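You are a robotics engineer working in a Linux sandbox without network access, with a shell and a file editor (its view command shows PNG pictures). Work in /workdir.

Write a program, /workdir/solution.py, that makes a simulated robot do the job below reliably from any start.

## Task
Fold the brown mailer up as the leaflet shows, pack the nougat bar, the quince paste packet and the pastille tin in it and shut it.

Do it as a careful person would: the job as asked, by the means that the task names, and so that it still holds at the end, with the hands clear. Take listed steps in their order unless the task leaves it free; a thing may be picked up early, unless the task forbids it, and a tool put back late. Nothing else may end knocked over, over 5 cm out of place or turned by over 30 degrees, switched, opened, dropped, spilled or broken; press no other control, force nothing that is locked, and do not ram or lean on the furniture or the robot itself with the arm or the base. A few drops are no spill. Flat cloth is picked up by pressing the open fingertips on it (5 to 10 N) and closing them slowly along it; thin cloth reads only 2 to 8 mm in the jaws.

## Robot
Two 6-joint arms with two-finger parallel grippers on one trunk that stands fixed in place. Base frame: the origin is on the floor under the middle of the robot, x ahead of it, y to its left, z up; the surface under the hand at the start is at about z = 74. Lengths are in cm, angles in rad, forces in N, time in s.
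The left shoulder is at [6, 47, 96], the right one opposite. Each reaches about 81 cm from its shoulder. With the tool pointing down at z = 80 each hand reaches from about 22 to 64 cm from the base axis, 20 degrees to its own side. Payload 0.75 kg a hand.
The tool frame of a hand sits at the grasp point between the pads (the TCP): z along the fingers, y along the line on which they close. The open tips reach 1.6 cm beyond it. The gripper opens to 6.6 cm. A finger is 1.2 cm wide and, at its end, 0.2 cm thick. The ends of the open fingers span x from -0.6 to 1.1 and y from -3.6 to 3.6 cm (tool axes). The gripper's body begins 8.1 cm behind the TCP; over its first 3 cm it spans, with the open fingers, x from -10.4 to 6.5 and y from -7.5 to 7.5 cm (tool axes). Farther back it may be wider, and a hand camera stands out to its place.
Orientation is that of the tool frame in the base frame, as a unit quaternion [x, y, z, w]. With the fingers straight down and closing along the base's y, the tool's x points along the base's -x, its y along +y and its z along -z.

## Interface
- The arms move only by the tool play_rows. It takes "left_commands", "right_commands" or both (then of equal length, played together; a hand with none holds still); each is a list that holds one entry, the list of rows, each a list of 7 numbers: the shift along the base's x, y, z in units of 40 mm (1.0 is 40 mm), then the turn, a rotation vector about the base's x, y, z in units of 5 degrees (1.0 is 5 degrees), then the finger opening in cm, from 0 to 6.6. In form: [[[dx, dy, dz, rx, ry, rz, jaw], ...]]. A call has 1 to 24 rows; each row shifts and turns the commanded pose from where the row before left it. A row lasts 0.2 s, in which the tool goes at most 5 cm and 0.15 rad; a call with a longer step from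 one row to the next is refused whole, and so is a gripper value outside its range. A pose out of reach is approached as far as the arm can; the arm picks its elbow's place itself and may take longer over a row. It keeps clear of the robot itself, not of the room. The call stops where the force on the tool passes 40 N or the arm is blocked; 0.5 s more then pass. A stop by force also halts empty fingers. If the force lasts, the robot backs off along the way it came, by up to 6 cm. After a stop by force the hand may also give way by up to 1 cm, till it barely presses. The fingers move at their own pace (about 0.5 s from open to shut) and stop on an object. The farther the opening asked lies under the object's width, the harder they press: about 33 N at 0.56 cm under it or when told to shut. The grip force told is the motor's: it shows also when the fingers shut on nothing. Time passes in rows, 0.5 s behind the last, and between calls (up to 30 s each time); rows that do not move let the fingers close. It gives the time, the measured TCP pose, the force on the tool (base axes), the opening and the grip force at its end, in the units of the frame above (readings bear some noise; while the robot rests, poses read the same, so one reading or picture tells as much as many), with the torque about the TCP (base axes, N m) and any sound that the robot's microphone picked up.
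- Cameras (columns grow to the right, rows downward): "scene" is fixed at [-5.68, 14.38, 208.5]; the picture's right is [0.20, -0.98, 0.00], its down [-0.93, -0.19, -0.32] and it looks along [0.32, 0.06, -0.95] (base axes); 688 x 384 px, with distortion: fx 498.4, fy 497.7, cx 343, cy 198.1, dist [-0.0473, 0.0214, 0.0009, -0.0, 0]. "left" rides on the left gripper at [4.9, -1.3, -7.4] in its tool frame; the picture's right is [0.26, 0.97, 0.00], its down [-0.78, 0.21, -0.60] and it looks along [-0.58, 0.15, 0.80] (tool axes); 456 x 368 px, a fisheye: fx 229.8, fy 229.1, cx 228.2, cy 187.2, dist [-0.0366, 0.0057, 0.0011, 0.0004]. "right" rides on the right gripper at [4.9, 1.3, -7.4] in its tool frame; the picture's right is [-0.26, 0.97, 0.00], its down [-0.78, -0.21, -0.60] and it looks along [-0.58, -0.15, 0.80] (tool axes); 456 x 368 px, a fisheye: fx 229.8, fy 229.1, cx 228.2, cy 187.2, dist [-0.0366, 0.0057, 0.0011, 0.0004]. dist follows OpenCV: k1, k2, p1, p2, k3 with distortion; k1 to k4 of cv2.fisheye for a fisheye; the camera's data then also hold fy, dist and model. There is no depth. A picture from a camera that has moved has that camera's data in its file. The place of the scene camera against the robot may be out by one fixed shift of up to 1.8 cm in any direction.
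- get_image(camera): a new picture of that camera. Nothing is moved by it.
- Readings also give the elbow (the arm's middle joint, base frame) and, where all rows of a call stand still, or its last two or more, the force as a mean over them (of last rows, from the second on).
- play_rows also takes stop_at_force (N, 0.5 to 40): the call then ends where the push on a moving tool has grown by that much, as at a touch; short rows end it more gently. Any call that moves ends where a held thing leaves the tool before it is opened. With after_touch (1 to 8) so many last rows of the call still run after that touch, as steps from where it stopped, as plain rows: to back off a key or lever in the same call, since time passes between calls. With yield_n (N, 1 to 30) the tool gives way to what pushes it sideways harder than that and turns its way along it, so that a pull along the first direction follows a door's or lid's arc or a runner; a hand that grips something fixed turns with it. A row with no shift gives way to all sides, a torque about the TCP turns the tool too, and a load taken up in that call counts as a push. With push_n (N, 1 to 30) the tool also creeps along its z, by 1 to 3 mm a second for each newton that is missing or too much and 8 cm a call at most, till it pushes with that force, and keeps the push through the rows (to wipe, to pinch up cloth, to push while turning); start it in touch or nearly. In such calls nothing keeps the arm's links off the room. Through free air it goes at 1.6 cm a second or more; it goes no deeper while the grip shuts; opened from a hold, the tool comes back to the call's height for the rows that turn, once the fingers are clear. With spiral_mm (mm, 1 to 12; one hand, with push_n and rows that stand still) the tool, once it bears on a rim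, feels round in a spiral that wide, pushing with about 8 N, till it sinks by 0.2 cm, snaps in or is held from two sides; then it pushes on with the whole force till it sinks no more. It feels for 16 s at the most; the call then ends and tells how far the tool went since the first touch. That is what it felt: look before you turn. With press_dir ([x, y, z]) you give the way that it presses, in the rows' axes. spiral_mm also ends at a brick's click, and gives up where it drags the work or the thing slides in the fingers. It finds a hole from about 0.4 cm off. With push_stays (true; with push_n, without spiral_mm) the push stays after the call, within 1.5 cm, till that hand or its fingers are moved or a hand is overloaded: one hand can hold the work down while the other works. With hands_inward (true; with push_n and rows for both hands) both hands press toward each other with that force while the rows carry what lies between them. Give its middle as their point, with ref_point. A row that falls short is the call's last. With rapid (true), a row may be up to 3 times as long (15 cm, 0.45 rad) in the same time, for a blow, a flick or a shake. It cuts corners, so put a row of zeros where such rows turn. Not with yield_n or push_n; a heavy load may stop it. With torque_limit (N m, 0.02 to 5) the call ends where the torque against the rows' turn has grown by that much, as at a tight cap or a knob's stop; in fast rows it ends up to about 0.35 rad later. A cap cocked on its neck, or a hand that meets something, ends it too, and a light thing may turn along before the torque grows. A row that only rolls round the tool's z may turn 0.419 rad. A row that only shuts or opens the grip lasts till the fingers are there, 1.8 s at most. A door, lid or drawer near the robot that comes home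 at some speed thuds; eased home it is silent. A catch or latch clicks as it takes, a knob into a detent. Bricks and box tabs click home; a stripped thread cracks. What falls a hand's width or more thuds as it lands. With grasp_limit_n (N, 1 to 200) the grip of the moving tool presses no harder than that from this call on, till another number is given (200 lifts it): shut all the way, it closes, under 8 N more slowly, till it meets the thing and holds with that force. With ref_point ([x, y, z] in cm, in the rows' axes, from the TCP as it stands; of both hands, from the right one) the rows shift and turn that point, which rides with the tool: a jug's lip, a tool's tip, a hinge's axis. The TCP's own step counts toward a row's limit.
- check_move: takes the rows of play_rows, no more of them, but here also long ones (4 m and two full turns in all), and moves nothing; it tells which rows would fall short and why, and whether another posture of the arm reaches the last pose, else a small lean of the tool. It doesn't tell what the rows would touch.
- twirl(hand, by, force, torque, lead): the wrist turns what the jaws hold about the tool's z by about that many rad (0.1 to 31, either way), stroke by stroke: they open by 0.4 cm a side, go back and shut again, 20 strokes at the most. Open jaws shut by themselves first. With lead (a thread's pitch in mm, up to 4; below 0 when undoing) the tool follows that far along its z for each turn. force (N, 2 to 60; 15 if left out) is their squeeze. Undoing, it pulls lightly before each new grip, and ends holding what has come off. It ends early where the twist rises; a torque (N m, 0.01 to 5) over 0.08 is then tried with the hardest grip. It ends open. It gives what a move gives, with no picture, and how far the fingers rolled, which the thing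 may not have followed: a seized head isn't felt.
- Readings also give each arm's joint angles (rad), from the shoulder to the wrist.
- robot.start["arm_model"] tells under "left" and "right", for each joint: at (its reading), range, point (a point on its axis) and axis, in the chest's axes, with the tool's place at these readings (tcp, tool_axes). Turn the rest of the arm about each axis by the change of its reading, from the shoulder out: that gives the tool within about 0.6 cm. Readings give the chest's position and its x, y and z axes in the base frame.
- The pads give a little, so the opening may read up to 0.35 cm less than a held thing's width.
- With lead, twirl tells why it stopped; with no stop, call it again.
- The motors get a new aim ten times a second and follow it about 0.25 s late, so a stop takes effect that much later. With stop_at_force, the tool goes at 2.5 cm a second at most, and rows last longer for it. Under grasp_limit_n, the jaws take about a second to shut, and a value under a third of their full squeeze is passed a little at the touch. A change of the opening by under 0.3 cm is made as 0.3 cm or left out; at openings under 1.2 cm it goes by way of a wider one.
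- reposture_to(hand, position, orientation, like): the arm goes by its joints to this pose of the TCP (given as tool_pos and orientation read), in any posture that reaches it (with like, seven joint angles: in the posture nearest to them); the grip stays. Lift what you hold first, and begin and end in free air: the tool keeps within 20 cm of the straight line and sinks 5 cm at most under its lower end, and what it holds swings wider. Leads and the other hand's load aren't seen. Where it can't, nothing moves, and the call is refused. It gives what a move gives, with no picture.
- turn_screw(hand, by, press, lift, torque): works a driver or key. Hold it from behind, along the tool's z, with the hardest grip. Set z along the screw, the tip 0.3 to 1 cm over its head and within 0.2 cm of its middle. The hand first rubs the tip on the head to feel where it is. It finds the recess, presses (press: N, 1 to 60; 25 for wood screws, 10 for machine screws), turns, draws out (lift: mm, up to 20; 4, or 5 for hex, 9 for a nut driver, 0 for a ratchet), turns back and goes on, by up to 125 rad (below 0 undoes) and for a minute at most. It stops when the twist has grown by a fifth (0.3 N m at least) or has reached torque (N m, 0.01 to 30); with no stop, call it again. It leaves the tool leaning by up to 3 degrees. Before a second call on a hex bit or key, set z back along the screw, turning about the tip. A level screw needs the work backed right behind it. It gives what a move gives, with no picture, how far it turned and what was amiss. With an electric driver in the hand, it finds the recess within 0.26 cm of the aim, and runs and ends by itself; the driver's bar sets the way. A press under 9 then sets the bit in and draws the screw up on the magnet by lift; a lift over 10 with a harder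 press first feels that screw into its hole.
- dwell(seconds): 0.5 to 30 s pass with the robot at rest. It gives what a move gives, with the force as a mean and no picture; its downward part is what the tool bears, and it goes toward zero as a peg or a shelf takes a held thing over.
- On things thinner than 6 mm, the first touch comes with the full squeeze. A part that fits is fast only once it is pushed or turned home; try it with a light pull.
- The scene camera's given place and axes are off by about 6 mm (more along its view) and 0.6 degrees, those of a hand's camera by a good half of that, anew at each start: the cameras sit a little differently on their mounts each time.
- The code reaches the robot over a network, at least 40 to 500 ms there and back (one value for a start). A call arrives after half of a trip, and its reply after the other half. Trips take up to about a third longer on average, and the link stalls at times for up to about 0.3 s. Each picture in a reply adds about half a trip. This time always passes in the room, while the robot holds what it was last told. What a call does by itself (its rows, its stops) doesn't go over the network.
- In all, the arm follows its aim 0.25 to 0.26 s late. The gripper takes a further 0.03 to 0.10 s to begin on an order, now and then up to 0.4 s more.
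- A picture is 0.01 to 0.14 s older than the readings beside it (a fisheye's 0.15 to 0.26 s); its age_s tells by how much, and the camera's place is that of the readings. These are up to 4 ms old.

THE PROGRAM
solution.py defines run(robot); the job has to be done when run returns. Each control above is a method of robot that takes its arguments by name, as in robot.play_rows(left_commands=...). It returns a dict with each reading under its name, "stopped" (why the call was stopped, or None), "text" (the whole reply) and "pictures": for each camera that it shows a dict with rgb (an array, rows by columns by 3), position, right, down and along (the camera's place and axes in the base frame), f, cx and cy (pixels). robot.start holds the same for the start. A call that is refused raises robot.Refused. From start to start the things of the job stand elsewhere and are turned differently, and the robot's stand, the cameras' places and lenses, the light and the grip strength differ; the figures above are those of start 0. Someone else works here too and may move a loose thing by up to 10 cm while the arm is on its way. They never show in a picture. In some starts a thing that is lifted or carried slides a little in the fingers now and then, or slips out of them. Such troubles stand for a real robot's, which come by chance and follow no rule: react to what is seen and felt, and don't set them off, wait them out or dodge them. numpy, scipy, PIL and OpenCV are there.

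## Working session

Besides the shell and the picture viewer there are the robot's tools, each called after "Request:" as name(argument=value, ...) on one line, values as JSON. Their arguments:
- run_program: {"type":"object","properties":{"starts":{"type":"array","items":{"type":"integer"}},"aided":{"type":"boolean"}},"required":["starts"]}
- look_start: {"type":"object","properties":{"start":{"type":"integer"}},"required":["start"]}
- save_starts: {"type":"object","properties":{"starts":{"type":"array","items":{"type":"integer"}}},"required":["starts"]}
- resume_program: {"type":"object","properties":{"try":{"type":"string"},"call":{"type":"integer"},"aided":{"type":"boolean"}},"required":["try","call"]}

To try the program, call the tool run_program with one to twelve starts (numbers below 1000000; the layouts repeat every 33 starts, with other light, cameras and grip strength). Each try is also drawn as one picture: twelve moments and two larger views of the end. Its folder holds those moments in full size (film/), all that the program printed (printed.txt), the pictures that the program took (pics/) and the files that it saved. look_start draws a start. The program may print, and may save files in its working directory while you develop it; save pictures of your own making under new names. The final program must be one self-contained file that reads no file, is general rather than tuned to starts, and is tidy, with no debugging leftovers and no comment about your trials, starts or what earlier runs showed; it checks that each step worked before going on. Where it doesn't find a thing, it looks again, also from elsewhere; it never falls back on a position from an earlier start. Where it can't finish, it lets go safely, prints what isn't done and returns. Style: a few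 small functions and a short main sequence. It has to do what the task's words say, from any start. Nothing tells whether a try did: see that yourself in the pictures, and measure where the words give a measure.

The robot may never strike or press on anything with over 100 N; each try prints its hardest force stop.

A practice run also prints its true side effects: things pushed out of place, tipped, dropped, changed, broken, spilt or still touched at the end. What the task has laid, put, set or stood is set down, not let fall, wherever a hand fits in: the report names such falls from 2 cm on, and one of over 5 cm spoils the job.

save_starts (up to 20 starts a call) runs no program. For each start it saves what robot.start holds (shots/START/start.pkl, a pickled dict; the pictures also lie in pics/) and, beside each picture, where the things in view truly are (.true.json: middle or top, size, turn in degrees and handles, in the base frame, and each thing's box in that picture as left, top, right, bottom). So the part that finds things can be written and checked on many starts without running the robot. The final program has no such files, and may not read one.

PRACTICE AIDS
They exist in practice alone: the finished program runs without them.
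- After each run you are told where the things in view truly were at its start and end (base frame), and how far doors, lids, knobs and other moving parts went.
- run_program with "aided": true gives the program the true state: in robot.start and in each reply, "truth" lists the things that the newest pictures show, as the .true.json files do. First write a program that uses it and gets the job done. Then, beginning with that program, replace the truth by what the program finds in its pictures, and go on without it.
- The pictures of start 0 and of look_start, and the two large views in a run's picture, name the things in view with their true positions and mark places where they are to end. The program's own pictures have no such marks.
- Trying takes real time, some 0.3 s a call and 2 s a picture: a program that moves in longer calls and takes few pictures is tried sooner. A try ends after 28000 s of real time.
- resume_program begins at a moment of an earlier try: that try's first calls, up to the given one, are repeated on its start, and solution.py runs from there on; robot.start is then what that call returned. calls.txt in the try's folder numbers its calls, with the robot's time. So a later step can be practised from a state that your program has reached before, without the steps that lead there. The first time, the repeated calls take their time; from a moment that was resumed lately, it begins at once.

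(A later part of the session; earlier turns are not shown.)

```bash
cd /workdir; cat steps.py
```

```text
FLAT = {**dict.fromkeys(CREASES, 0.0), 'pose': np.zeros(4)}


def ramp(a, *knots):
    """Interpolate in a table whose first column is a."""
    return [np.interp(a, [k[0] for k in knots], column) for column in list(zip(*knots))[1:]]


def riding(panel, point, R, angles):
    """Where a point and axes given on the flat blank go when the creases take these angles."""
    S, t = fold({**FLAT, **angles})[panel]
    return S @ point + t, S @ R


def seek(b, name):
    """Where a good lies; if no camera shows it, the hands look from above the table."""
    for spot in (None, (36, 28), (44, 14), (28, 20)):
        if spot:
            b.travel({h: [(np.array([spot[0], -SIDE[h] * spot[1], TABLE + 22]), tool((0, SIDE[h]), 15, -X), 6.6)] for h in HANDS})
        found = [f for camera in ('scene', *HANDS) if (f := find_good(b.view(camera), b.x, name))]
        if found:
            return min(found, key=lambda f: f[2])[:2]
    raise Failed(f'the {name} is not to be seen')


def choose_grip(b, *places):
    """A hand, and its axes at each place (middle, turn), for holding a good across its width as upright as can be."""
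    for tilt in (0, 12, -12, 25, -25, 40, -40):
        for hand in sorted(HANDS, key=lambda h: SIDE[h] * places[0][0][1]):
            options = [[R for R in (turn(Z, yaw + flip) @ tool((1, 0), tilt, X) for flip in (0, 180))
                        if all(b.arm[hand].fits(middle + z * Z, R) for z in (0, 17 - middle[2] + TABLE))]
                       for middle, yaw in places]
            if all(options):
                return hand, *(min(Rs, key=lambda R: np.abs((middle + BULK @ R.T)[:, 0] - 38).max())
                               for Rs, (middle, _) in zip(options, places))
    raise Failed('a good is out of reach')


def carry(b, name, goal, yaw):
    """Pick a good up and set it down at a goal."""
    (middle, turned), width = seek(b, name), GOODS[name][1]
    for _ in range(4):
        middle = np.r_[middle[:2], TABLE + 0.45]
        hand, R, S = choose_grip(b, (middle, turned), (goal + 0.55 * Z, yaw))
        b.travel({hand: [(middle + 16 * Z, R, 6.6), (middle + 9 * Z,)]})
        seen = find_good(b.view(hand), b.x, name)
        print('  good', name, hand, middle, turned, seen, b.truth.get(name, {}).get('centre'), b.truth.get(name, {}).get('yaw'), b.bias)  #dev
        if seen and seen[2] < 1 and np.linalg.norm((seen[0] - middle)[:2]) < 3 and abs(off := (seen[1] - turned + 90) % 180 - 90) < 12:
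            break
        middle, turned = seen[:2] if seen else seek(b, name)
    else:
        raise Failed(f'the {name} could not be made out')
    middle[:2], R = seen[0][:2], turn(Z, off) @ R
    b.move({hand: [(middle + 4 * Z, R), (middle,)]}, step=1.5, rest=1)
    b.grip(hand, 0, grasp_limit_n=8, rest=4)
    b.show(f'gripped {b.arm[hand].opening}', hand)  #dev
    b.move({hand: [(middle + 2 * Z,), (middle + 16 * Z,)]}, free=True)
    if abs(b.arm[hand].opening - width) > 0.6:
        raise Failed(f'the {name} is not in the fingers')
    b.travel({hand: [(np.r_[goal[:2], TABLE + 16.5], S, 0)]})
    b.move({hand: [(goal + 3 * Z,), (goal + 0.55 * Z,)]}, step=1.5, rest=1)
    b.grip(hand, width + 0.9, grasp_limit_n=200, rest=1)
    b.show(f'set {b.truth.get(name, {}).get("centre")} {goal}', hand)  #dev
    b.move({hand: [(np.r_[goal[:2], TABLE + 16.5],)]}, free=True)


def clear_room(b):
    """Move the goods that lie where the blank is to go."""
    for name in GOODS:
        middle, _ = seek(b, name)
        if -29 < middle[1] < 29:
            carry(b, name, np.array([48.5, -23, TABLE]), 0)


def pressing(b, hand, pose, spot):
    """The waypoint that puts the shut fingers on a spot of the blank at this pose, leaning as the reach asks."""
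    tip = pose[:3] + turn(Z, pose[3]) @ (SIDE[hand] * spot[0], spot[1], 0.4)
    out = (tip - b.arm[hand].points[0])[:2]
    return tip, tool(out, *ramp(np.linalg.norm(out), (28, -20), (44, 0), (56, 20), (68, 45)), -X), 0


def drag(b, goal):
    """Slide the blank toward a pose, with a fingertip on each side of it."""
    for share in (1.08, 0.5, 0.25):
        poses = np.linspace(b.x['pose'], b.x['pose'] + share * (goal - b.x['pose']), 6)
        spots = {h: next((s for s in ((14, 0), (12, 9), (11, 18.5), (19, 0), (12, -9))
                          if all(b.arm[h].fits(*pressing(b, h, p, s)[:2]) for p in poses[[0, -1]])), None) for h in HANDS}
        if all(spots.values()):
            break
    else:
        raise Failed('the blank is out of reach')
    print('  drag', share, spots)  #dev
    paths = {h: [pressing(b, h, p, spots[h]) for p in poses] for h in HANDS}
    b.travel({h: [(p[0][0] + 8 * Z, p[0][1], 0), (p[0][0] + 2 * Z,)] for h, p in paths.items()})
    b.move({h: [(p[0][0] + 0.6 * Z,), p[0], (*p[0], -6 * Z), *((*w, 3.5 * unit(p[-1][0] - p[0][0]) - 6 * Z) for w in p)]
            for h, p in paths.items()}, step=1.5, rest=1, may_stop=True)
    tips = {h: b.arm[h].pose()[0] for h in HANDS}
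    b.x['pose'] = min(poses, key=lambda p: sum(np.linalg.norm(pressing(b, h, p, spots[h])[0] - tips[h]) for h in HANDS))
    b.show('dragged', 'left', False)  #dev
    b.move({h: [(p, None, None, 0 * Z), (p + 2 * Z,), (p + 10 * Z, None, 6.6)] for h, p in tips.items()}, free=True)
    b.see(*HANDS)


def shift(b, goal):
    for _ in range(5):
        if np.all(np.abs(b.x['pose'] - goal) < (0.8, 1.2, 1, 2.5)):
            return
        drag(b, goal)


def lift_edge(b, hand, edge, out, lean, top, squeeze, press, slide=0.5):
    """Crease a flat panel: one fingertip presses at the crease, the other nips the free edge, and the hand rolls up."""
    out = np.array([*out, 0.0])
    edge, axis = np.array([*edge, 0.55 * np.sin(np.radians(lean))]), np.cross(out, Z)
    along = axis * np.sign(axis @ (-1, 1, 0))
    R = tool(along[:2], lean, -along)

    def outer(d, z, a):
        return finger(edge + d * out + z * Z, turn(axis, a) @ R, 6.6, out)

    b.fly(hand, outer(1, 6, -5), outer(0.7, 1.5, -5))
    b.see(hand)
    b.go(hand, outer(0.7, 0.8, -6), outer(0.7, 0, -6), (None, None, None, -2 * Z), outer(-slide, 0, -5), step=0.5, grasp_limit_n=squeeze)
    b.log('touch', hand, edge, out)  #dev
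    edge += out * min(0, (b.at(hand) - outer(0, 0, -5)[0]) @ out)
    b.go(hand, (*outer(-0.3, 0, -3), -9 * Z), (None, None, 6.2), angle=0.03, rest=2)
    b.log('shut', hand, edge, out)  #dev
    push = -np.clip(9 + press - b.arm[hand].force[2], 4, 24) * Z
    b.go(hand, (None, None, None, push), *[(*finger(edge - 6.6 * out + CARD * Z, turn(axis, a) @ R, 6.3, -out)[:2], 4)
                                           for a in (0, 1.5, 3, 6, top)], angle=0.05)
    b.log('top', hand, edge, out, True)  #dev


def crease(b, name, *how, tries=((4, 18), (6, 21), (5, 18))):
    for forces in tries:
        print('  crease', name, forces)  #dev
        try:
            lift_edge(b, *how, *forces)
        except Failed as why:
            print(why)  #dev
        hand, (u, v), (du, dv) = how[:3]
        b.grip(hand, 6.6, grasp_limit_n=200)
        p = b.at(hand)
        b.go(hand, (None, None, None, 0 * Z), (p + (0.5 * du, 0.5 * dv, 1),), (p + (2 * du, 2 * dv, 5),),
             ((u - 2 * du, v - 2 * dv, 9), tool((-1, 0), 25) if dv == 0 else tool((-1, 0), 25, X)), free=True)
        b.see(hand)
        b.show('off', hand)  #dev
        if b.x[name] > 9:
            return
    raise Failed(f'the {name} panel could not be lifted')


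def place(b):
    for _ in range(3):  #dev
        try: b.calibrate(); break  #dev
        except Failed as why: print(why)  #dev
    b.bias = b.x['pose'] - b.pose(); b.seed = int(abs(b.bias[3]) * 1e4); print('calib', b.bias, np.degrees(b.x['left joints']), np.degrees(b.x['right joints']))  #dev
    clear_room(b)
    shift(b, FIRST)
    b.calibrate()
    b.bias = b.x['pose'] - b.pose(); print('calib', b.bias, np.degrees(b.x['left joints']), np.degrees(b.x['right joints']))  #dev
    shift(b, FIRST)


def crease_sides(b):
    crease(b, 'left inner', 'left', (22.92, 0), (1, 0), 8, 44)
    b.away('left')
    crease(b, 'right inner', 'right', (22.92, 0), (1, 0), 8, 44)
    shift(b, FIRST)
    crease(b, 'right wing', 'right', (13.9, 18.3), (1, 0), 36, 36)


def crease_front(b):
    shift(b, SECOND)
    b.away('left')
    crease(b, 'front', 'right', (6, -12.1), (0, -1), 30, 42,
           tries=b.order((12, 26, 0.8), (14, 26, 0.8), (12, 23, 0.8), (16, 28, 0.8)))


GRIP = np.array([10.2, 16.3, CARD / 2]), turn(Z, 10) @ tool((-1, 0), 90)


def take_wing(b):
    """Pinch the right wing, which stands a little off the table."""
    p, R = riding('right wing', *GRIP, {'right wing': 40})

    def under(u, z):
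        return finger((u, p[1] + (u - p[0]) * R[1, 2] / R[0, 2], z), R, 6.6, X)

    b.fly('right', under(15.4, 4), under(14.9, 1.6))
    b.go('right', under(14.6, 0.5), under(13.2, 0.5), under(p[0] + 0.6, 0.9), step=0.9)
    b.show('under', 'right')  #dev
    b.go('right', (p, R, 0), step=0.7, rest=2)
    b.show('pinch', 'right')  #dev


def fold_front(b):
    b.hold('left', -0.3, 2.6, tool((-1, 0), 38), 20)
    b.show('hold', 'left', False)  #dev

    def behind(a):
        r, low, tilt, jaw = ramp(a, (8, 6.1, 0.3, 8, 6.6), (20, 6.1, 1.2, 8, 6.6), (45, 6.2, 1.3, 8, 6.6), (70, 5.6, 0.3, 10, 5), (110, 5, 0, 15, 3), (150, 5.3, 0, 15, 2.2))
        p = polar(r, a) + polar(CARD / 2, a - 90) - (0, low)
        return finger((3.5, -5.65 - p[0], p[1] + CARD / 2), turn(Y, 27) @ tool((0, 1), tilt, X), jaw, -Y)

    p, R, jaw = behind(8)
    b.fly('right', (p + (0, -1.1, 7), R, jaw), (p + (0, -1.1, 1.5),))
    b.go('right', (p - 1.1 * Y,), *map(behind, np.linspace(8, 95, 8)), step=1.2)
    b.show('front 95', 'right', peek=True)  #dev
    top = b.pick(157, 162)
    b.go('right', *map(behind, np.linspace(95, top, 6)), (None, None, None, (0, 3, -8)), step=1, rest=3, may_stop=True)
    b.show(f'front max {top}', 'right', peek=True)  #dev
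    b.wait(14)
    b.show('dwelt', 'right', False, peek=True)  #dev
    b.go('right', (None, None, None, 0 * Z), *map(behind, (130, 105, 80)), step=2)
    b.away(*HANDS, by=(2, 0, 9))
    b.see(*HANDS)
    b.show('out', 'right')  #dev


def fold_back(b):
    """Carry the lid forward by its wing, which folds the back wall."""
    b.hold('left', -3, -2.2, tool((-0.6, 1), 15, Y), 22)
    b.show('hold', 'left', False)  #dev
    b.see('right')
    take_wing(b)

    def carried(back, lid, wing):
        return riding('right wing', *GRIP, {'back': back, 'lid': lid, 'right wing': wing})

    knots = (0, 0, 40), (50, 0, 28), (68, 0, 20), (88, -8, -15), (107, -36, 3), (136, -82, 10)
    b.go('right', *[carried(a, *ramp(a, *knots)) for a in np.linspace(0, 136, 15)],
         (None, None, None, (0, -2, -6)), step=1.5, rest=3, may_stop=True)
    b.show('back max', 'right', peek=True)  #dev
    b.wait(12)
    b.show('dwelt', 'right', False, peek=True)  #dev
    b.go('right', (*carried(120, -72, 10), None, 0 * Z), carried(104, -58, 10), carried(88, -42, 10), step=2)
    let_go(b, 'right', 4.5)
    b.away(*HANDS, by=(2, 0, 8))
    b.see(*HANDS)
    b.show('out', 'right')  #dev


def fold_ear(b, hand, w):
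    """Sweep an ear inward with the shut fingers; w is 1 at the back and -1 at the front."""
    def behind(a):
        r, z = ramp(a, (30, 3.6, 1.6), (80, 3.6, 2.2), (160, 3.1, 1.3))
        p = polar(r, a) + polar(0.7 if a < 60 else 0.35, a - 90)
        return (9 + p[0], w * (5.65 - p[1]), z), tool((-1, 0.2 + 0.2 * w), 45, (0, -1, 0.3 + 0.3 * w)), 0

    wall = 'back' if w > 0 else 'front'
    v = w * (8 + 4 / np.tan(np.radians(b.x[wall] - 4)) - 0.09 * min(0, b.x[f'{hand} {wall} ear']))
    b.fly(hand, ((18, v, 8), *behind(0)[1:]), ((16.5, v, 2),))
    b.go(hand, ((12.6, v, 1.6),), *map(behind, np.linspace(0, 170, 15)), step=1.5, rest=1, may_stop=True)
    b.show('ear', hand, peek=True, at=(5, 0, 3), zoom=1.4)  #dev
    b.go(hand, behind(145), behind(120), behind(90), ((14, w * 2.5, 2.5),), ((19, w * 2.5, 6),), free=True)


def fold_ears(b, hand):
    for w in (1, -1):
        fold_ear(b, hand, w)
    b.see(hand)
    b.show('out', hand, at=(5, 0, 3), zoom=1.4)  #dev


def hold_back(b, hand):
    """Pinch the back wall from the side, across its flat ear, and stand it upright."""
    def grip(off, a):
        R = turn(X, -90) @ tool((-1, 0), 54, X)
        return riding('back', (7.6, 8.5, CARD / 2) - off * R[:, 2] * (1.2, 0.7, 0), R, {'back': a})

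    a = b.x['back']
    p, R = grip(8, a)
    b.fly(hand, (p + (2, 0, 4), R, 5), (p,))
    b.go(hand, grip(0, a), step=1.5)
    b.show('astride', hand, peek=True, eye=(-18, -40, 30), at=(-9, 0, 6))  #dev
    b.grip(hand, 0, rest=2)
    b.go(hand, (None, None, None, -5 * Z), (*grip(0, (a + 90) / 2), None, -9 * Z), grip(0, 91), angle=0.07, rest=2)
    b.show('upright', hand, peek=True, eye=(-18, -40, 30), at=(-9, 0, 6))  #dev


def hold_front(b, hand, u, tilt):
    """Pinch the front wall from above, stand it upright and press the box on the table with it."""
    def grip(off, a):
        R = turn(X, 90) @ tool((-1, 0), tilt, X)
        return riding('front', (u, -9.4, CARD / 2) - off * R[:, 2], R, {'front': a})

    a = (b.x['front'] + 90) / 2
    b.fly(hand, (*grip(10, a), 4.5), grip(5, a))
    b.go(hand, grip(0, a), step=1.5)
    b.grip(hand, 0, rest=2)
    b.go(hand, (*grip(0, 93), None, -14 * Z), rest=1)
    b.show('front held', hand, peek=True)  #dev


def let_go(b, hand, jaw=4):
    """Open a pinch and draw the fingers off along themselves."""
    b.go(hand, (None, None, None, 0 * Z))
    b.grip(hand, jaw, grasp_limit_n=200, rest=1)
    b.go(hand, (b.aim(hand) - 8 * b.axes(hand).T @ b.arm[hand].aim[1][:, 2],), free=True)


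def tips(P, Q):
    """The waypoint that puts the inner fingertip at P and the outer at Q, both given as (u, z)."""
    d = np.subtract(Q, P)
    tilt = np.degrees(np.arctan2(-d[1], d[0]))
    v, lean = ramp(tilt, (5, -0.5, 22), (28, 0, 0))
    return (P[0] + d[0] / 2, v, P[1] + d[1] / 2), turn(Y, tilt) @ tool((0, 1), lean), np.hypot(*d)


def on_flap(outer, bend, along):
    """A place (u, z) on the outside of the inner wall, `along` from its crease."""
    return ((9.33, CARD / 2) + polar(6.51, outer) + polar(0.66, outer + bend / 2) + polar(along, outer + bend)
            + polar(CARD / 2, outer + bend - 90))


def round_wall(r, a):
    """The waypoint that puts the shut fingertips at this distance and angle from the outer wall's crease."""
    u, z = polar(r, a)
    return (9.5 + u, 0, z + CARD / 2), tool((-1, 0), 48), 0


def raise_wall(b, hand):
    """Get under the flap's edge and swing it up; then push the outer wall itself upright, and let it spring back."""
    chord = np.linalg.norm(on_flap(0, b.x[hand + ' top'] + b.x[hand + ' inner'], 6.42) - (9.5, 0))
    arc = [round_wall(chord - d, a) for d, a in ((0.6, 2.5), (1.2, 10), (1.6, 22), (2, 36), (2.3, 50), (2.4, 65), (2.4, 80))]
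    b.fly(hand, round_wall(17, 15), round_wall(16, 7))
    b.go(hand, round_wall(14.5, 2.3), *arc, step=1)
    b.show('swung', hand, peek=True)  #dev
    b.go(hand, round_wall(11, 60), round_wall(11.5, 30), round_wall(9, 11), round_wall(7, 12), step=2.5)
    b.show('under', hand, peek=True)  #dev
    b.go(hand, *[round_wall(5.5, a) for a in (17, 30, 45, 60, 75, 88, 97)], step=1.1, may_stop=True)
    b.show('pushed', hand, peek=True)  #dev
    b.go(hand, round_wall(5.6, 80), round_wall(5.6, 55))
    b.show('back', hand, peek=True)  #dev


ASTRIDE = tool((0, 1), 22)                  # one finger on each side of a side wall


def behind_wall(b, hand):
    """Bring the shut fingers behind an outer wall that stands half raised."""
    b.fly(hand, round_wall(18, 40))
    b.fly(hand, round_wall(18, 22), round_wall(15, 9))
    b.go(hand, round_wall(9, 11), round_wall(7, 12), round_wall(5.6, 20), round_wall(5.6, 35), step=1.5)


def roll(b, hand):
    """Carry the flap up, over and down with one finger while the other backs the outer wall; then work the tabs into their slots."""
    path = [*(round_wall(5.7, a) for a in (55, 70, 86)), tips((10, 7.6), (10.6, 5.8))]
    for bend, along, z in ((45, 3, 5.8), (70, 3, 5.2), (95, 3, 4.7), (120, 3.5, 4), (148, 4.6, 2.9)):
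        path.append(tips(on_flap(88, bend, along), polar(z, 88) + (9.5, CARD / 2)))
    b.go(hand, *path, step=0.7, may_stop=True)
    b.state_of('rolled', hand, True)  #dev
    b.wait(b.pick(0.5, 6))
    b.go(hand, ((9, -0.5, 3.1), turn(Y, -3) @ ASTRIDE, 1.2), step=0.4, angle=0.03, may_stop=True)
    b.state_of('near', hand)  #dev
    b.grip(hand, 0, grasp_limit_n=8, rest=1)
    b.go(hand, ((9, -0.5, 2.4), None, None, -13 * Z), step=0.4, may_stop=True)
    b.state_of('wiped', hand)  #dev
    b.go(hand, ((9.5, -0.5, 2.2), turn(Y, -15) @ ASTRIDE), angle=0.04, rest=4, grasp_limit_n=200, may_stop=True)
    b.state_of('turned', hand)  #dev
    let_go(b, hand, 3.2)
    b.state_of('off', hand, True)  #dev


def press_wall(b, hand, u, force):
    """Lay the shut fingers across the top of a side wall, with their tips at u, and press."""
    b.fly(hand, ((u + 1, 0, 11), tool((-1, 0), 48), 0), ((u, 0, 8.2),))
    b.go(hand, ((u, 0, 6.3), None, None, -force * Z), step=0.7, rest=2, may_stop=True)
    b.state_of('pressed', hand)  #dev


def latch(b, hand):
    for again in range(4):
        b.heard = ''
        if again:
            behind_wall(b, hand)
        roll(b, hand)
        press_wall(b, hand, 7.2, 14)
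        b.go(hand, (None, None, None, 0 * Z), ((9, 0, 11),), free=True)
        if 'click' in b.heard:
            return
    raise Failed(f'the {hand} wall does not latch')


def clamp(b, hand):
    """Pinch a finished side wall, and press the box on the table with it."""
    b.fly(hand, ((9, -3.5, 10.5), ASTRIDE, 4), ((9, -2.3, 7.5),))
    b.go(hand, ((9, -0.5, 3),), step=1.5)
    b.grip(hand, 0, rest=1)
    b.go(hand, (None, None, None, -17 * Z), rest=1, may_stop=True)
    b.state_of('clamped', hand, True)  #dev


def pack(b):
    for layer, name in enumerate(('nougat bar', 'quince paste packet', 'pastille tin')):
        carry(b, name, b.x['pose'][:3] + b.axes('right') @ (0, 0.2, CARD + layer * THICK), b.x['pose'][3])


WING = np.array([8.25, 18.7, CARD / 2]), X, frame(turn(Z, 20) @ -X, Z)      # of each of the lid's flaps: a point of
TUCK = np.array([3, 23.1, CARD / 2]), Y, frame(turn(Z, -45) @ -Y, Z)        # its crease, the way out, the tool's axes
UPRIGHT = -8                                # the lid's angle while its flaps are folded


def on_lid(flap, out, front, back, lid, lean=0):
    """The waypoint that puts the fingertips this far out from a flap's crease and before the lid."""
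    crease, way, R = flap
    R = turn(X, lean) @ R
    point = crease + out * way + (front + back) / 2 * Z + np.tan(np.radians(lean)) * (front - back) / 2 * Y * 1
    return *riding('lid', point, R, {'back': 89, 'lid': lid}), (front - back) / np.cos(np.radians(lean))


def hold_lid(b, hand):
    """Pinch the lid across its flat wing, and stand it up."""
    lid = b.x['lid']
    b.fly(hand, on_lid(WING, 9, 3.3, -3.3, lid))
    b.go(hand, on_lid(WING, -2, 3.3, -3.3, lid), step=2)
    b.grip(hand, 0, rest=1)
    b.go(hand, (None, None, None, -3 * Z), *(on_lid(WING, -2, 0, 0, a) for a in np.linspace(lid, UPRIGHT, 4)),
         (None, None, None, -12 * Z), step=1.5, rest=1, may_stop=True)
    b.show(f'lid held {b.arm[hand].opening}', hand, peek=True, **LIDVIEW)  #dev


def bend_flap(b, hand, flap, top):
    """Swing a flap forward with one finger, while the other stays behind the lid."""
    def behind(a):
        out, front = polar(3.8, a) + polar(CARD / 2, a - 90)
        return on_lid(flap, out, front, -0.6, UPRIGHT)

    b.fly(hand, on_lid(flap, 11, -2, -2, UPRIGHT))
    b.go(hand, on_lid(flap, 4, -2, -2, UPRIGHT), *map(behind, np.linspace(0, top, 10)), step=1.3, may_stop=True)


def fold_wing(b, hand):
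    """Fold a wing flat on the lid and keep the two pinched."""
    bend_flap(b, hand, WING, 150)
    b.grip(hand, 0, rest=2)
    b.show(f'wing {b.arm[hand].opening}', hand, peek=True, **LIDVIEW)  #dev


def shut(b):
    hold_lid(b, 'left')
    fold_wing(b, 'right')
    b.go('right', (None, None, None, -12 * Z), may_stop=True)
    let_go(b, 'left', 5)
    b.go('left', on_lid(WING, 11, 2.5, -2.5, UPRIGHT), free=True)
    fold_wing(b, 'left')
    let_go(b, 'left', 6)
    b.go('left', on_lid(WING, 9, 3, -3, UPRIGHT), on_lid(TUCK, 9, 0, 0, UPRIGHT)[:1], free=True) if 0 else 0  #dev
    bend_flap(b, 'left', TUCK, 116)
    b.show('tuck', 'left', peek=True, **LIDVIEW)  #dev
    let_go(b, 'right', 5)
    press_wall(b, 'right', 8.2, 12)
    b.show('wedged', 'left', peek=True, **LIDVIEW)  #dev
    b.go('left', *(on_lid(TUCK, -1.6, 3.2, -0.15, a, -0.3 * max(0, a)) for a in np.linspace(UPRIGHT, 50, 7)), step=1.2, may_stop=True)
    b.show('lid 50', 'left', peek=True, **LIDVIEW)  #dev
    b.go('left', *(on_lid(TUCK, -1.5, 2.9, -0.15, a, -0.4 * a) for a in (58, 69)), step=1, may_stop=True)
    b.show('lid 69', 'left', peek=True, **LIDVIEW)  #dev
    b.go('right', (None, None, None, 0 * Z), ((12, 0, 10),), free=True)

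    def pushing(a, jaw):
        point, _ = riding('lid', (3, 20.3, 0), np.eye(3), {'back': 89, 'lid': a})
        return finger(point, turn(X, 15) @ tool((-1, 0), 40, X), jaw, Y)

    b.go('left', pushing(70, 6), pushing(80, 6), pushing(91, 6), (None, None, None, -7 * Z), step=1, may_stop=True)
    b.show('home', 'left', peek=True, **LIDVIEW)  #dev
    b.wait(15)
    b.away(*HANDS, by=(1, 0, 6))
    b.show('shut', 'left', peek=True, **LIDVIEW)  #dev
LIDVIEW = dict(eye=(30, -30, 32), at=(0, 2, 10), zoom=1.1)  #dev
```

```bash
cd /workdir; cat dev.py exp.py mk.py l.sh lg.sh; cat loc.py
```

```text
import builtins, pickle, copy, base64, zlib
np.set_printoptions(suppress=True,precision=2,linewidth=200)
LOCAL='PAR' in globals()
LOG=open('log.txt','w')
def print(*a):
    builtins.print(*a,file=LOG,flush=True)
    if globals().get('ECHO'): builtins.print(*a)
SHORT={'front':'F','back':'B','lid':'lid','tuck':'tuck'}
for s_,S_ in (('left','L'),('right','R')):
    for a_,b_ in (('outer','o'),('top','t'),('inner','i'),('front ear','fe'),('back ear','be'),('wing','w')): SHORT[s_+' '+a_]=S_+b_
def crease_name(n): return n[13:].replace('wall top','top').replace(' wall','').replace(' flap','').replace('lid wing','wing')
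def devify(Base):
  class Dev(Base):
    def __init__(s,robot):
        s.truth={}; s.fresh=set(); s.t=0; s.calls=0; s.shots=[]; s.lags=[]; s.marks={}; s.stops=0; s.take(robot.start); s.model={k:robot.start.get(k) for k in robot.start if k not in('pictures','truth')}; super().__init__(robot)
    def take(s,rep):
        s.fresh=set()
        for t in rep.get('truth',[]) or []: s.truth[t['name']]=t; s.fresh.add(t['name'])
    def note(s,rep):
        super().note(rep); s.last={k:np.array(v) for k,v in rep.items() if k.endswith('torque')}; s.take(rep); s.t=rep['time_s']; s.calls+=1
        x=[l for l in rep['text'].split('\n') if l and not l.startswith(('left_','right_','chest','time_s','left joints','right joints','stopped','stops so far','left hand out','right hand out','scene','picture'))]
        if x: print('TEXT',x)
        if 'out of reach' in rep['text']: print('TEXT',[l for l in rep['text'].split('\n') if 'out of reach' in l])
    def move(s,paths,**k):
        t0={h:s.arm[h].told for h in paths}; free=k.pop('free',False); super().move(paths,**k)
        for h in paths if free else ():
            a=s.arm[h]; t=a.told; d=dict(h=h,t=s.t,q=a.q,told=t,way=a.way,run=a.goal-a.turned); a.settle(); s.lags.append({**d,'new':a.told})
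    def ang(s): return {crease_name(n):t['now'] for n,t in s.truth.items() if 'now' in t}
    def pose(s): m=s.truth['brown mailer']; return np.array([*m['centre'][:2],74,m['yaw']])
    def cheat(s): s.x.update(s.ang())
    def picture(s,c):
        rep=s.robot.get_image(camera=c); s.calls+=1; s.take(rep)
        return rep['pictures'][c]
    def view(s,c):
        v=super().view(c)
        if not LOCAL:
            s.shots.append(dict(cam=c,pic={**v.data,'rgb':cv2.imencode('.png',np.asarray(v.data['rgb']))[1]},q=getattr(v,'q',None),opening=getattr(v,'opening',None),x=dict(s.x),ang=s.ang(),fresh={crease_name(n) for n in s.fresh},truth=dict(s.truth),t=s.t,tag=getattr(s,'tag','')))
        return v
    def mark(s,name):
        d={k:v for k,v in s.__dict__.items() if k not in('robot','arm','shots','marks','lags')}; d['heard']=''
        s.marks[name]=copy.deepcopy(dict(job=d,arm={h:a.__dict__ for h,a in s.arm.items()})); print('==',name,s.calls,round(s.t))
        if LOCAL: s.robot.store(name,s.marks[name])
    @classmethod
    def restore(cls,robot,mark):
        s=cls.__new__(cls); s.__dict__.update(mark['job']); s.robot=robot; s.shots=[]; s.lags=[]; s.marks={}; s.arm={}; s.stops=0
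        for h,d in mark['arm'].items(): s.arm[h]=Arm.__new__(Arm); s.arm[h].__dict__.update(d); 'goal' in d or s.arm[h].forget()
        return s
    def dump(s): pickle.dump(dict(model=s.model,shots=s.shots,lags=s.lags),open('views.pkl','wb')); pickle.dump(s.marks,open('marks.pkl','wb'))
    def state(s):
        m=s.truth.get('brown mailer')
        if not m: return ''
        d=(s.x['pose']-s.pose()-s.bias)[[0,1,3]]; out=[]; said=s.__dict__.setdefault('said',{})
        for n,t in s.truth.items():
            if 'now' in t and abs(t['now']-said.get(n,0))>2.5: said[n]=t['now']; out.append(f"{SHORT[crease_name(n)]}={t['now']:.0f}")
        return (f"box{d.round(1)}" if (abs(d)>[.35,.35,1.5]).any() else '')+('t%.0f '%m['tilt'] if m['tilt']>1.5 else ' ')+' '.join(out)
    def show(s,tag,h,snap=True,peek=False,**kw):
        a=s.arm[h]; s.tag=tag
        if peek and not LOCAL: s.view('scene')
        e=s.at(h)-s.aim(h); F=a.force@s.axes(h); print(tag,h[0],*(['e',e.round(1)] if abs(e).max()>.35 else []),*(['F',F.round()] if abs(F).max()>13 else []),s.state())
        if snap and LOCAL: s.robot.snap(tag,**kw)
  return Dev
def play(Job,robot,STEPS):
    R=globals().get('RESUME') if LOCAL or robot.start['time_s']>1 else None; names=[n for n,_ in STEPS]; last=globals().get('LAST') or names[-1]
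    b=Job.restore(robot,R[1]) if R else Job(robot)
    try:
        for name,step in STEPS[names.index(R[0]) if R else 0:names.index(last)+1]: b.mark(name); step(b)
        b.mark((names+['last'])[names.index(last)+1])
    except Failed as e: print('FAILED',e); b.show('failed','right',peek=True)
    except Exception:
        import traceback; print(traceback.format_exc())
    finally: print('time',b.t); b.dump()
class Job(devify(Hands)):
    bias=np.zeros(4); seed=0
    def see(s,*cams):
        if not LOCAL: s.picture('scene')
        s.cheat(); n=s.look(*cams); d=s.x['pose']-s.pose()-s.bias; print('  look',n,d[[0,1,3]])
        if np.abs(d[:2]).max()>.6 or abs(d[3])>2.5: s.x['pose']=s.pose()+s.bias; print('  LOST')
    def state_of(s,tag,h,peek=False):
        s.said={k:v for k,v in s.said.items() if h+' wall top' not in k and h+' inner' not in k}; s.show(f'{tag} {s.arm[h].opening} z{s.at(h)[2]:.1f}',h,peek,peek)
    def order(s,*V): i=PAR.get('var',0) if LOCAL else s.seed; return [V[(i+j)%len(V)] for j in range(len(V))]
    def pick(s,*V): return s.order(*V)[0]
    def log(s,tag,hand,edge,out,snap=False):
        a=s.arm[hand]; R=s.axes(hand).T@a.pose()[1]; y=R[:,1]*np.sign(R[:,1]@out); o=s.at(hand)+y*a.opening/2-edge
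        print('  ',tag,'jaw',a.opening,'out %.2f z %.2f'%(o@out,o[2]),'F',(a.force@s.axes(hand)).round(),s.state())
        if snap and LOCAL: s.robot.snap(tag)
class Start(Job):
    pass
def rears(b):
    b.hold('left', 3.6, -2.2, tool((-1, 0), 22, X)); b.show('hold','left',False); fold_ears(b,'right')
def pinch(b):
    b.go('right',((17,0,7),)); b.away(*HANDS,by=(1,0,10)); b.see(*HANDS); hold_front(b,'right',2,12); b.see('left'); hold_back(b,'left'); let_go(b,'right')
    b.away('right',by=(1,0,3)); b.see('right'); b.show('held','right',False)
def rroll(b): behind_wall(b,'right'); latch(b,'right')
def lears(b):
    clamp(b,'right'); let_go(b,'left'); b.away('left',by=(1,0,3)); b.see('left'); b.show('switched','left',peek=True); fold_ears(b,'left')
def free(b):
    let_go(b,'right'); b.away(*HANDS,by=(1,0,3))
    b.see(*HANDS); b.show('free','right')
STEPS=[('place',place),('sides',crease_sides),('crease',crease_front),('front',fold_front),('back',fold_back),('rears',rears),
 ('rwall',lambda b:raise_wall(b,'right')),('pinch',pinch),('rroll',rroll),('lears',lears),('lwall',lambda b:raise_wall(b,'left')),('lroll',lambda b:latch(b,'left')),('free',free),('pack',pack),('shut',shut)]
def run(robot): play(Start,robot,STEPS)
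"""python mk.py [RUN STEP] [to=STEP] [NAME=val]: write solution.py (dev build), to be resumed from that run's mark"""
import sys,pickle,base64,zlib
a=[x for x in sys.argv[1:] if '=' not in x]; kw=dict(x.split('=') for x in sys.argv[1:] if '=' in x)
src='\n\n'.join(open(p).read() for p in open('parts').read().split())+f"\nLAST={kw.pop('to',None)!r}\n"+''.join(f'{k}={v}\n' for k,v in kw.items())
if a:
    m=pickle.load(open(f'runs/{a[0]}/marks.pkl','rb'))[a[1]]; print('resume at call',m['job']['calls'],'t',m['job']['t'])
    src+=f"RESUME={a[1]!r},pickle.loads(zlib.decompress(base64.b64decode({base64.b64encode(zlib.compress(pickle.dumps(m)))!r})))\n"
open('solution.py','w').write(src)
#!/bin/bash
python loc.py "$@" | cut -c1-150 | grep -v "^drag\|look\|^down\|^in " | awk '/!!/{k=$4" "$5" "$6" "$7" "$8; if(s[k]++)next}1' | head -${N:-45}
#!/bin/bash
d=${1:-$(ls -d runs/* | tail -1)}; echo $d; cut -c1-${2:-170} $d/log.txt | grep -v "^dragged\|  look"
"""python loc.py START [x,y,yaw|-] [par=val ...] [at=STEP to=STEP]: build and run on my stand-in"""
import sim,sys,time,os,traceback,pickle
PARTS=open('parts').read().split(); src='\n\n'.join(open(p).read() for p in PARTS); open('build.py','w').write(src)
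def val(v):
    try: return eval(v,{},{})
    except Exception: return v
a=sys.argv[1:]; pose=eval(a[1]) if len(a)>1 and a[1]!='-' else None; par={k:val(v) for k,v in(x.split('=') for x in a[2:])}
r=sim.Robot(int(a[0]),par,pose); r.key=f"/workdir/tmp/ck_{par.get('ck',a[0])}_"; os.chdir('tmp'); G={'ECHO':par.get('echo',1),'PAR':par,'LAST':par.get('to')}; t=time.time()
if 'at' in par: G['RESUME']=par['at'],r.load(par['at'])
try: exec(compile(src,'/workdir/build.py','exec'),G); G['run'](r)
except Exception: traceback.print_exc()
print('real',round(time.time()-t),'calls',r.n,'hardest',round(r.hard))
if r.film: r.film=r.film[par.get('f0',0):][:30]; r.save(par.get('out','a')+'.png',6)
```

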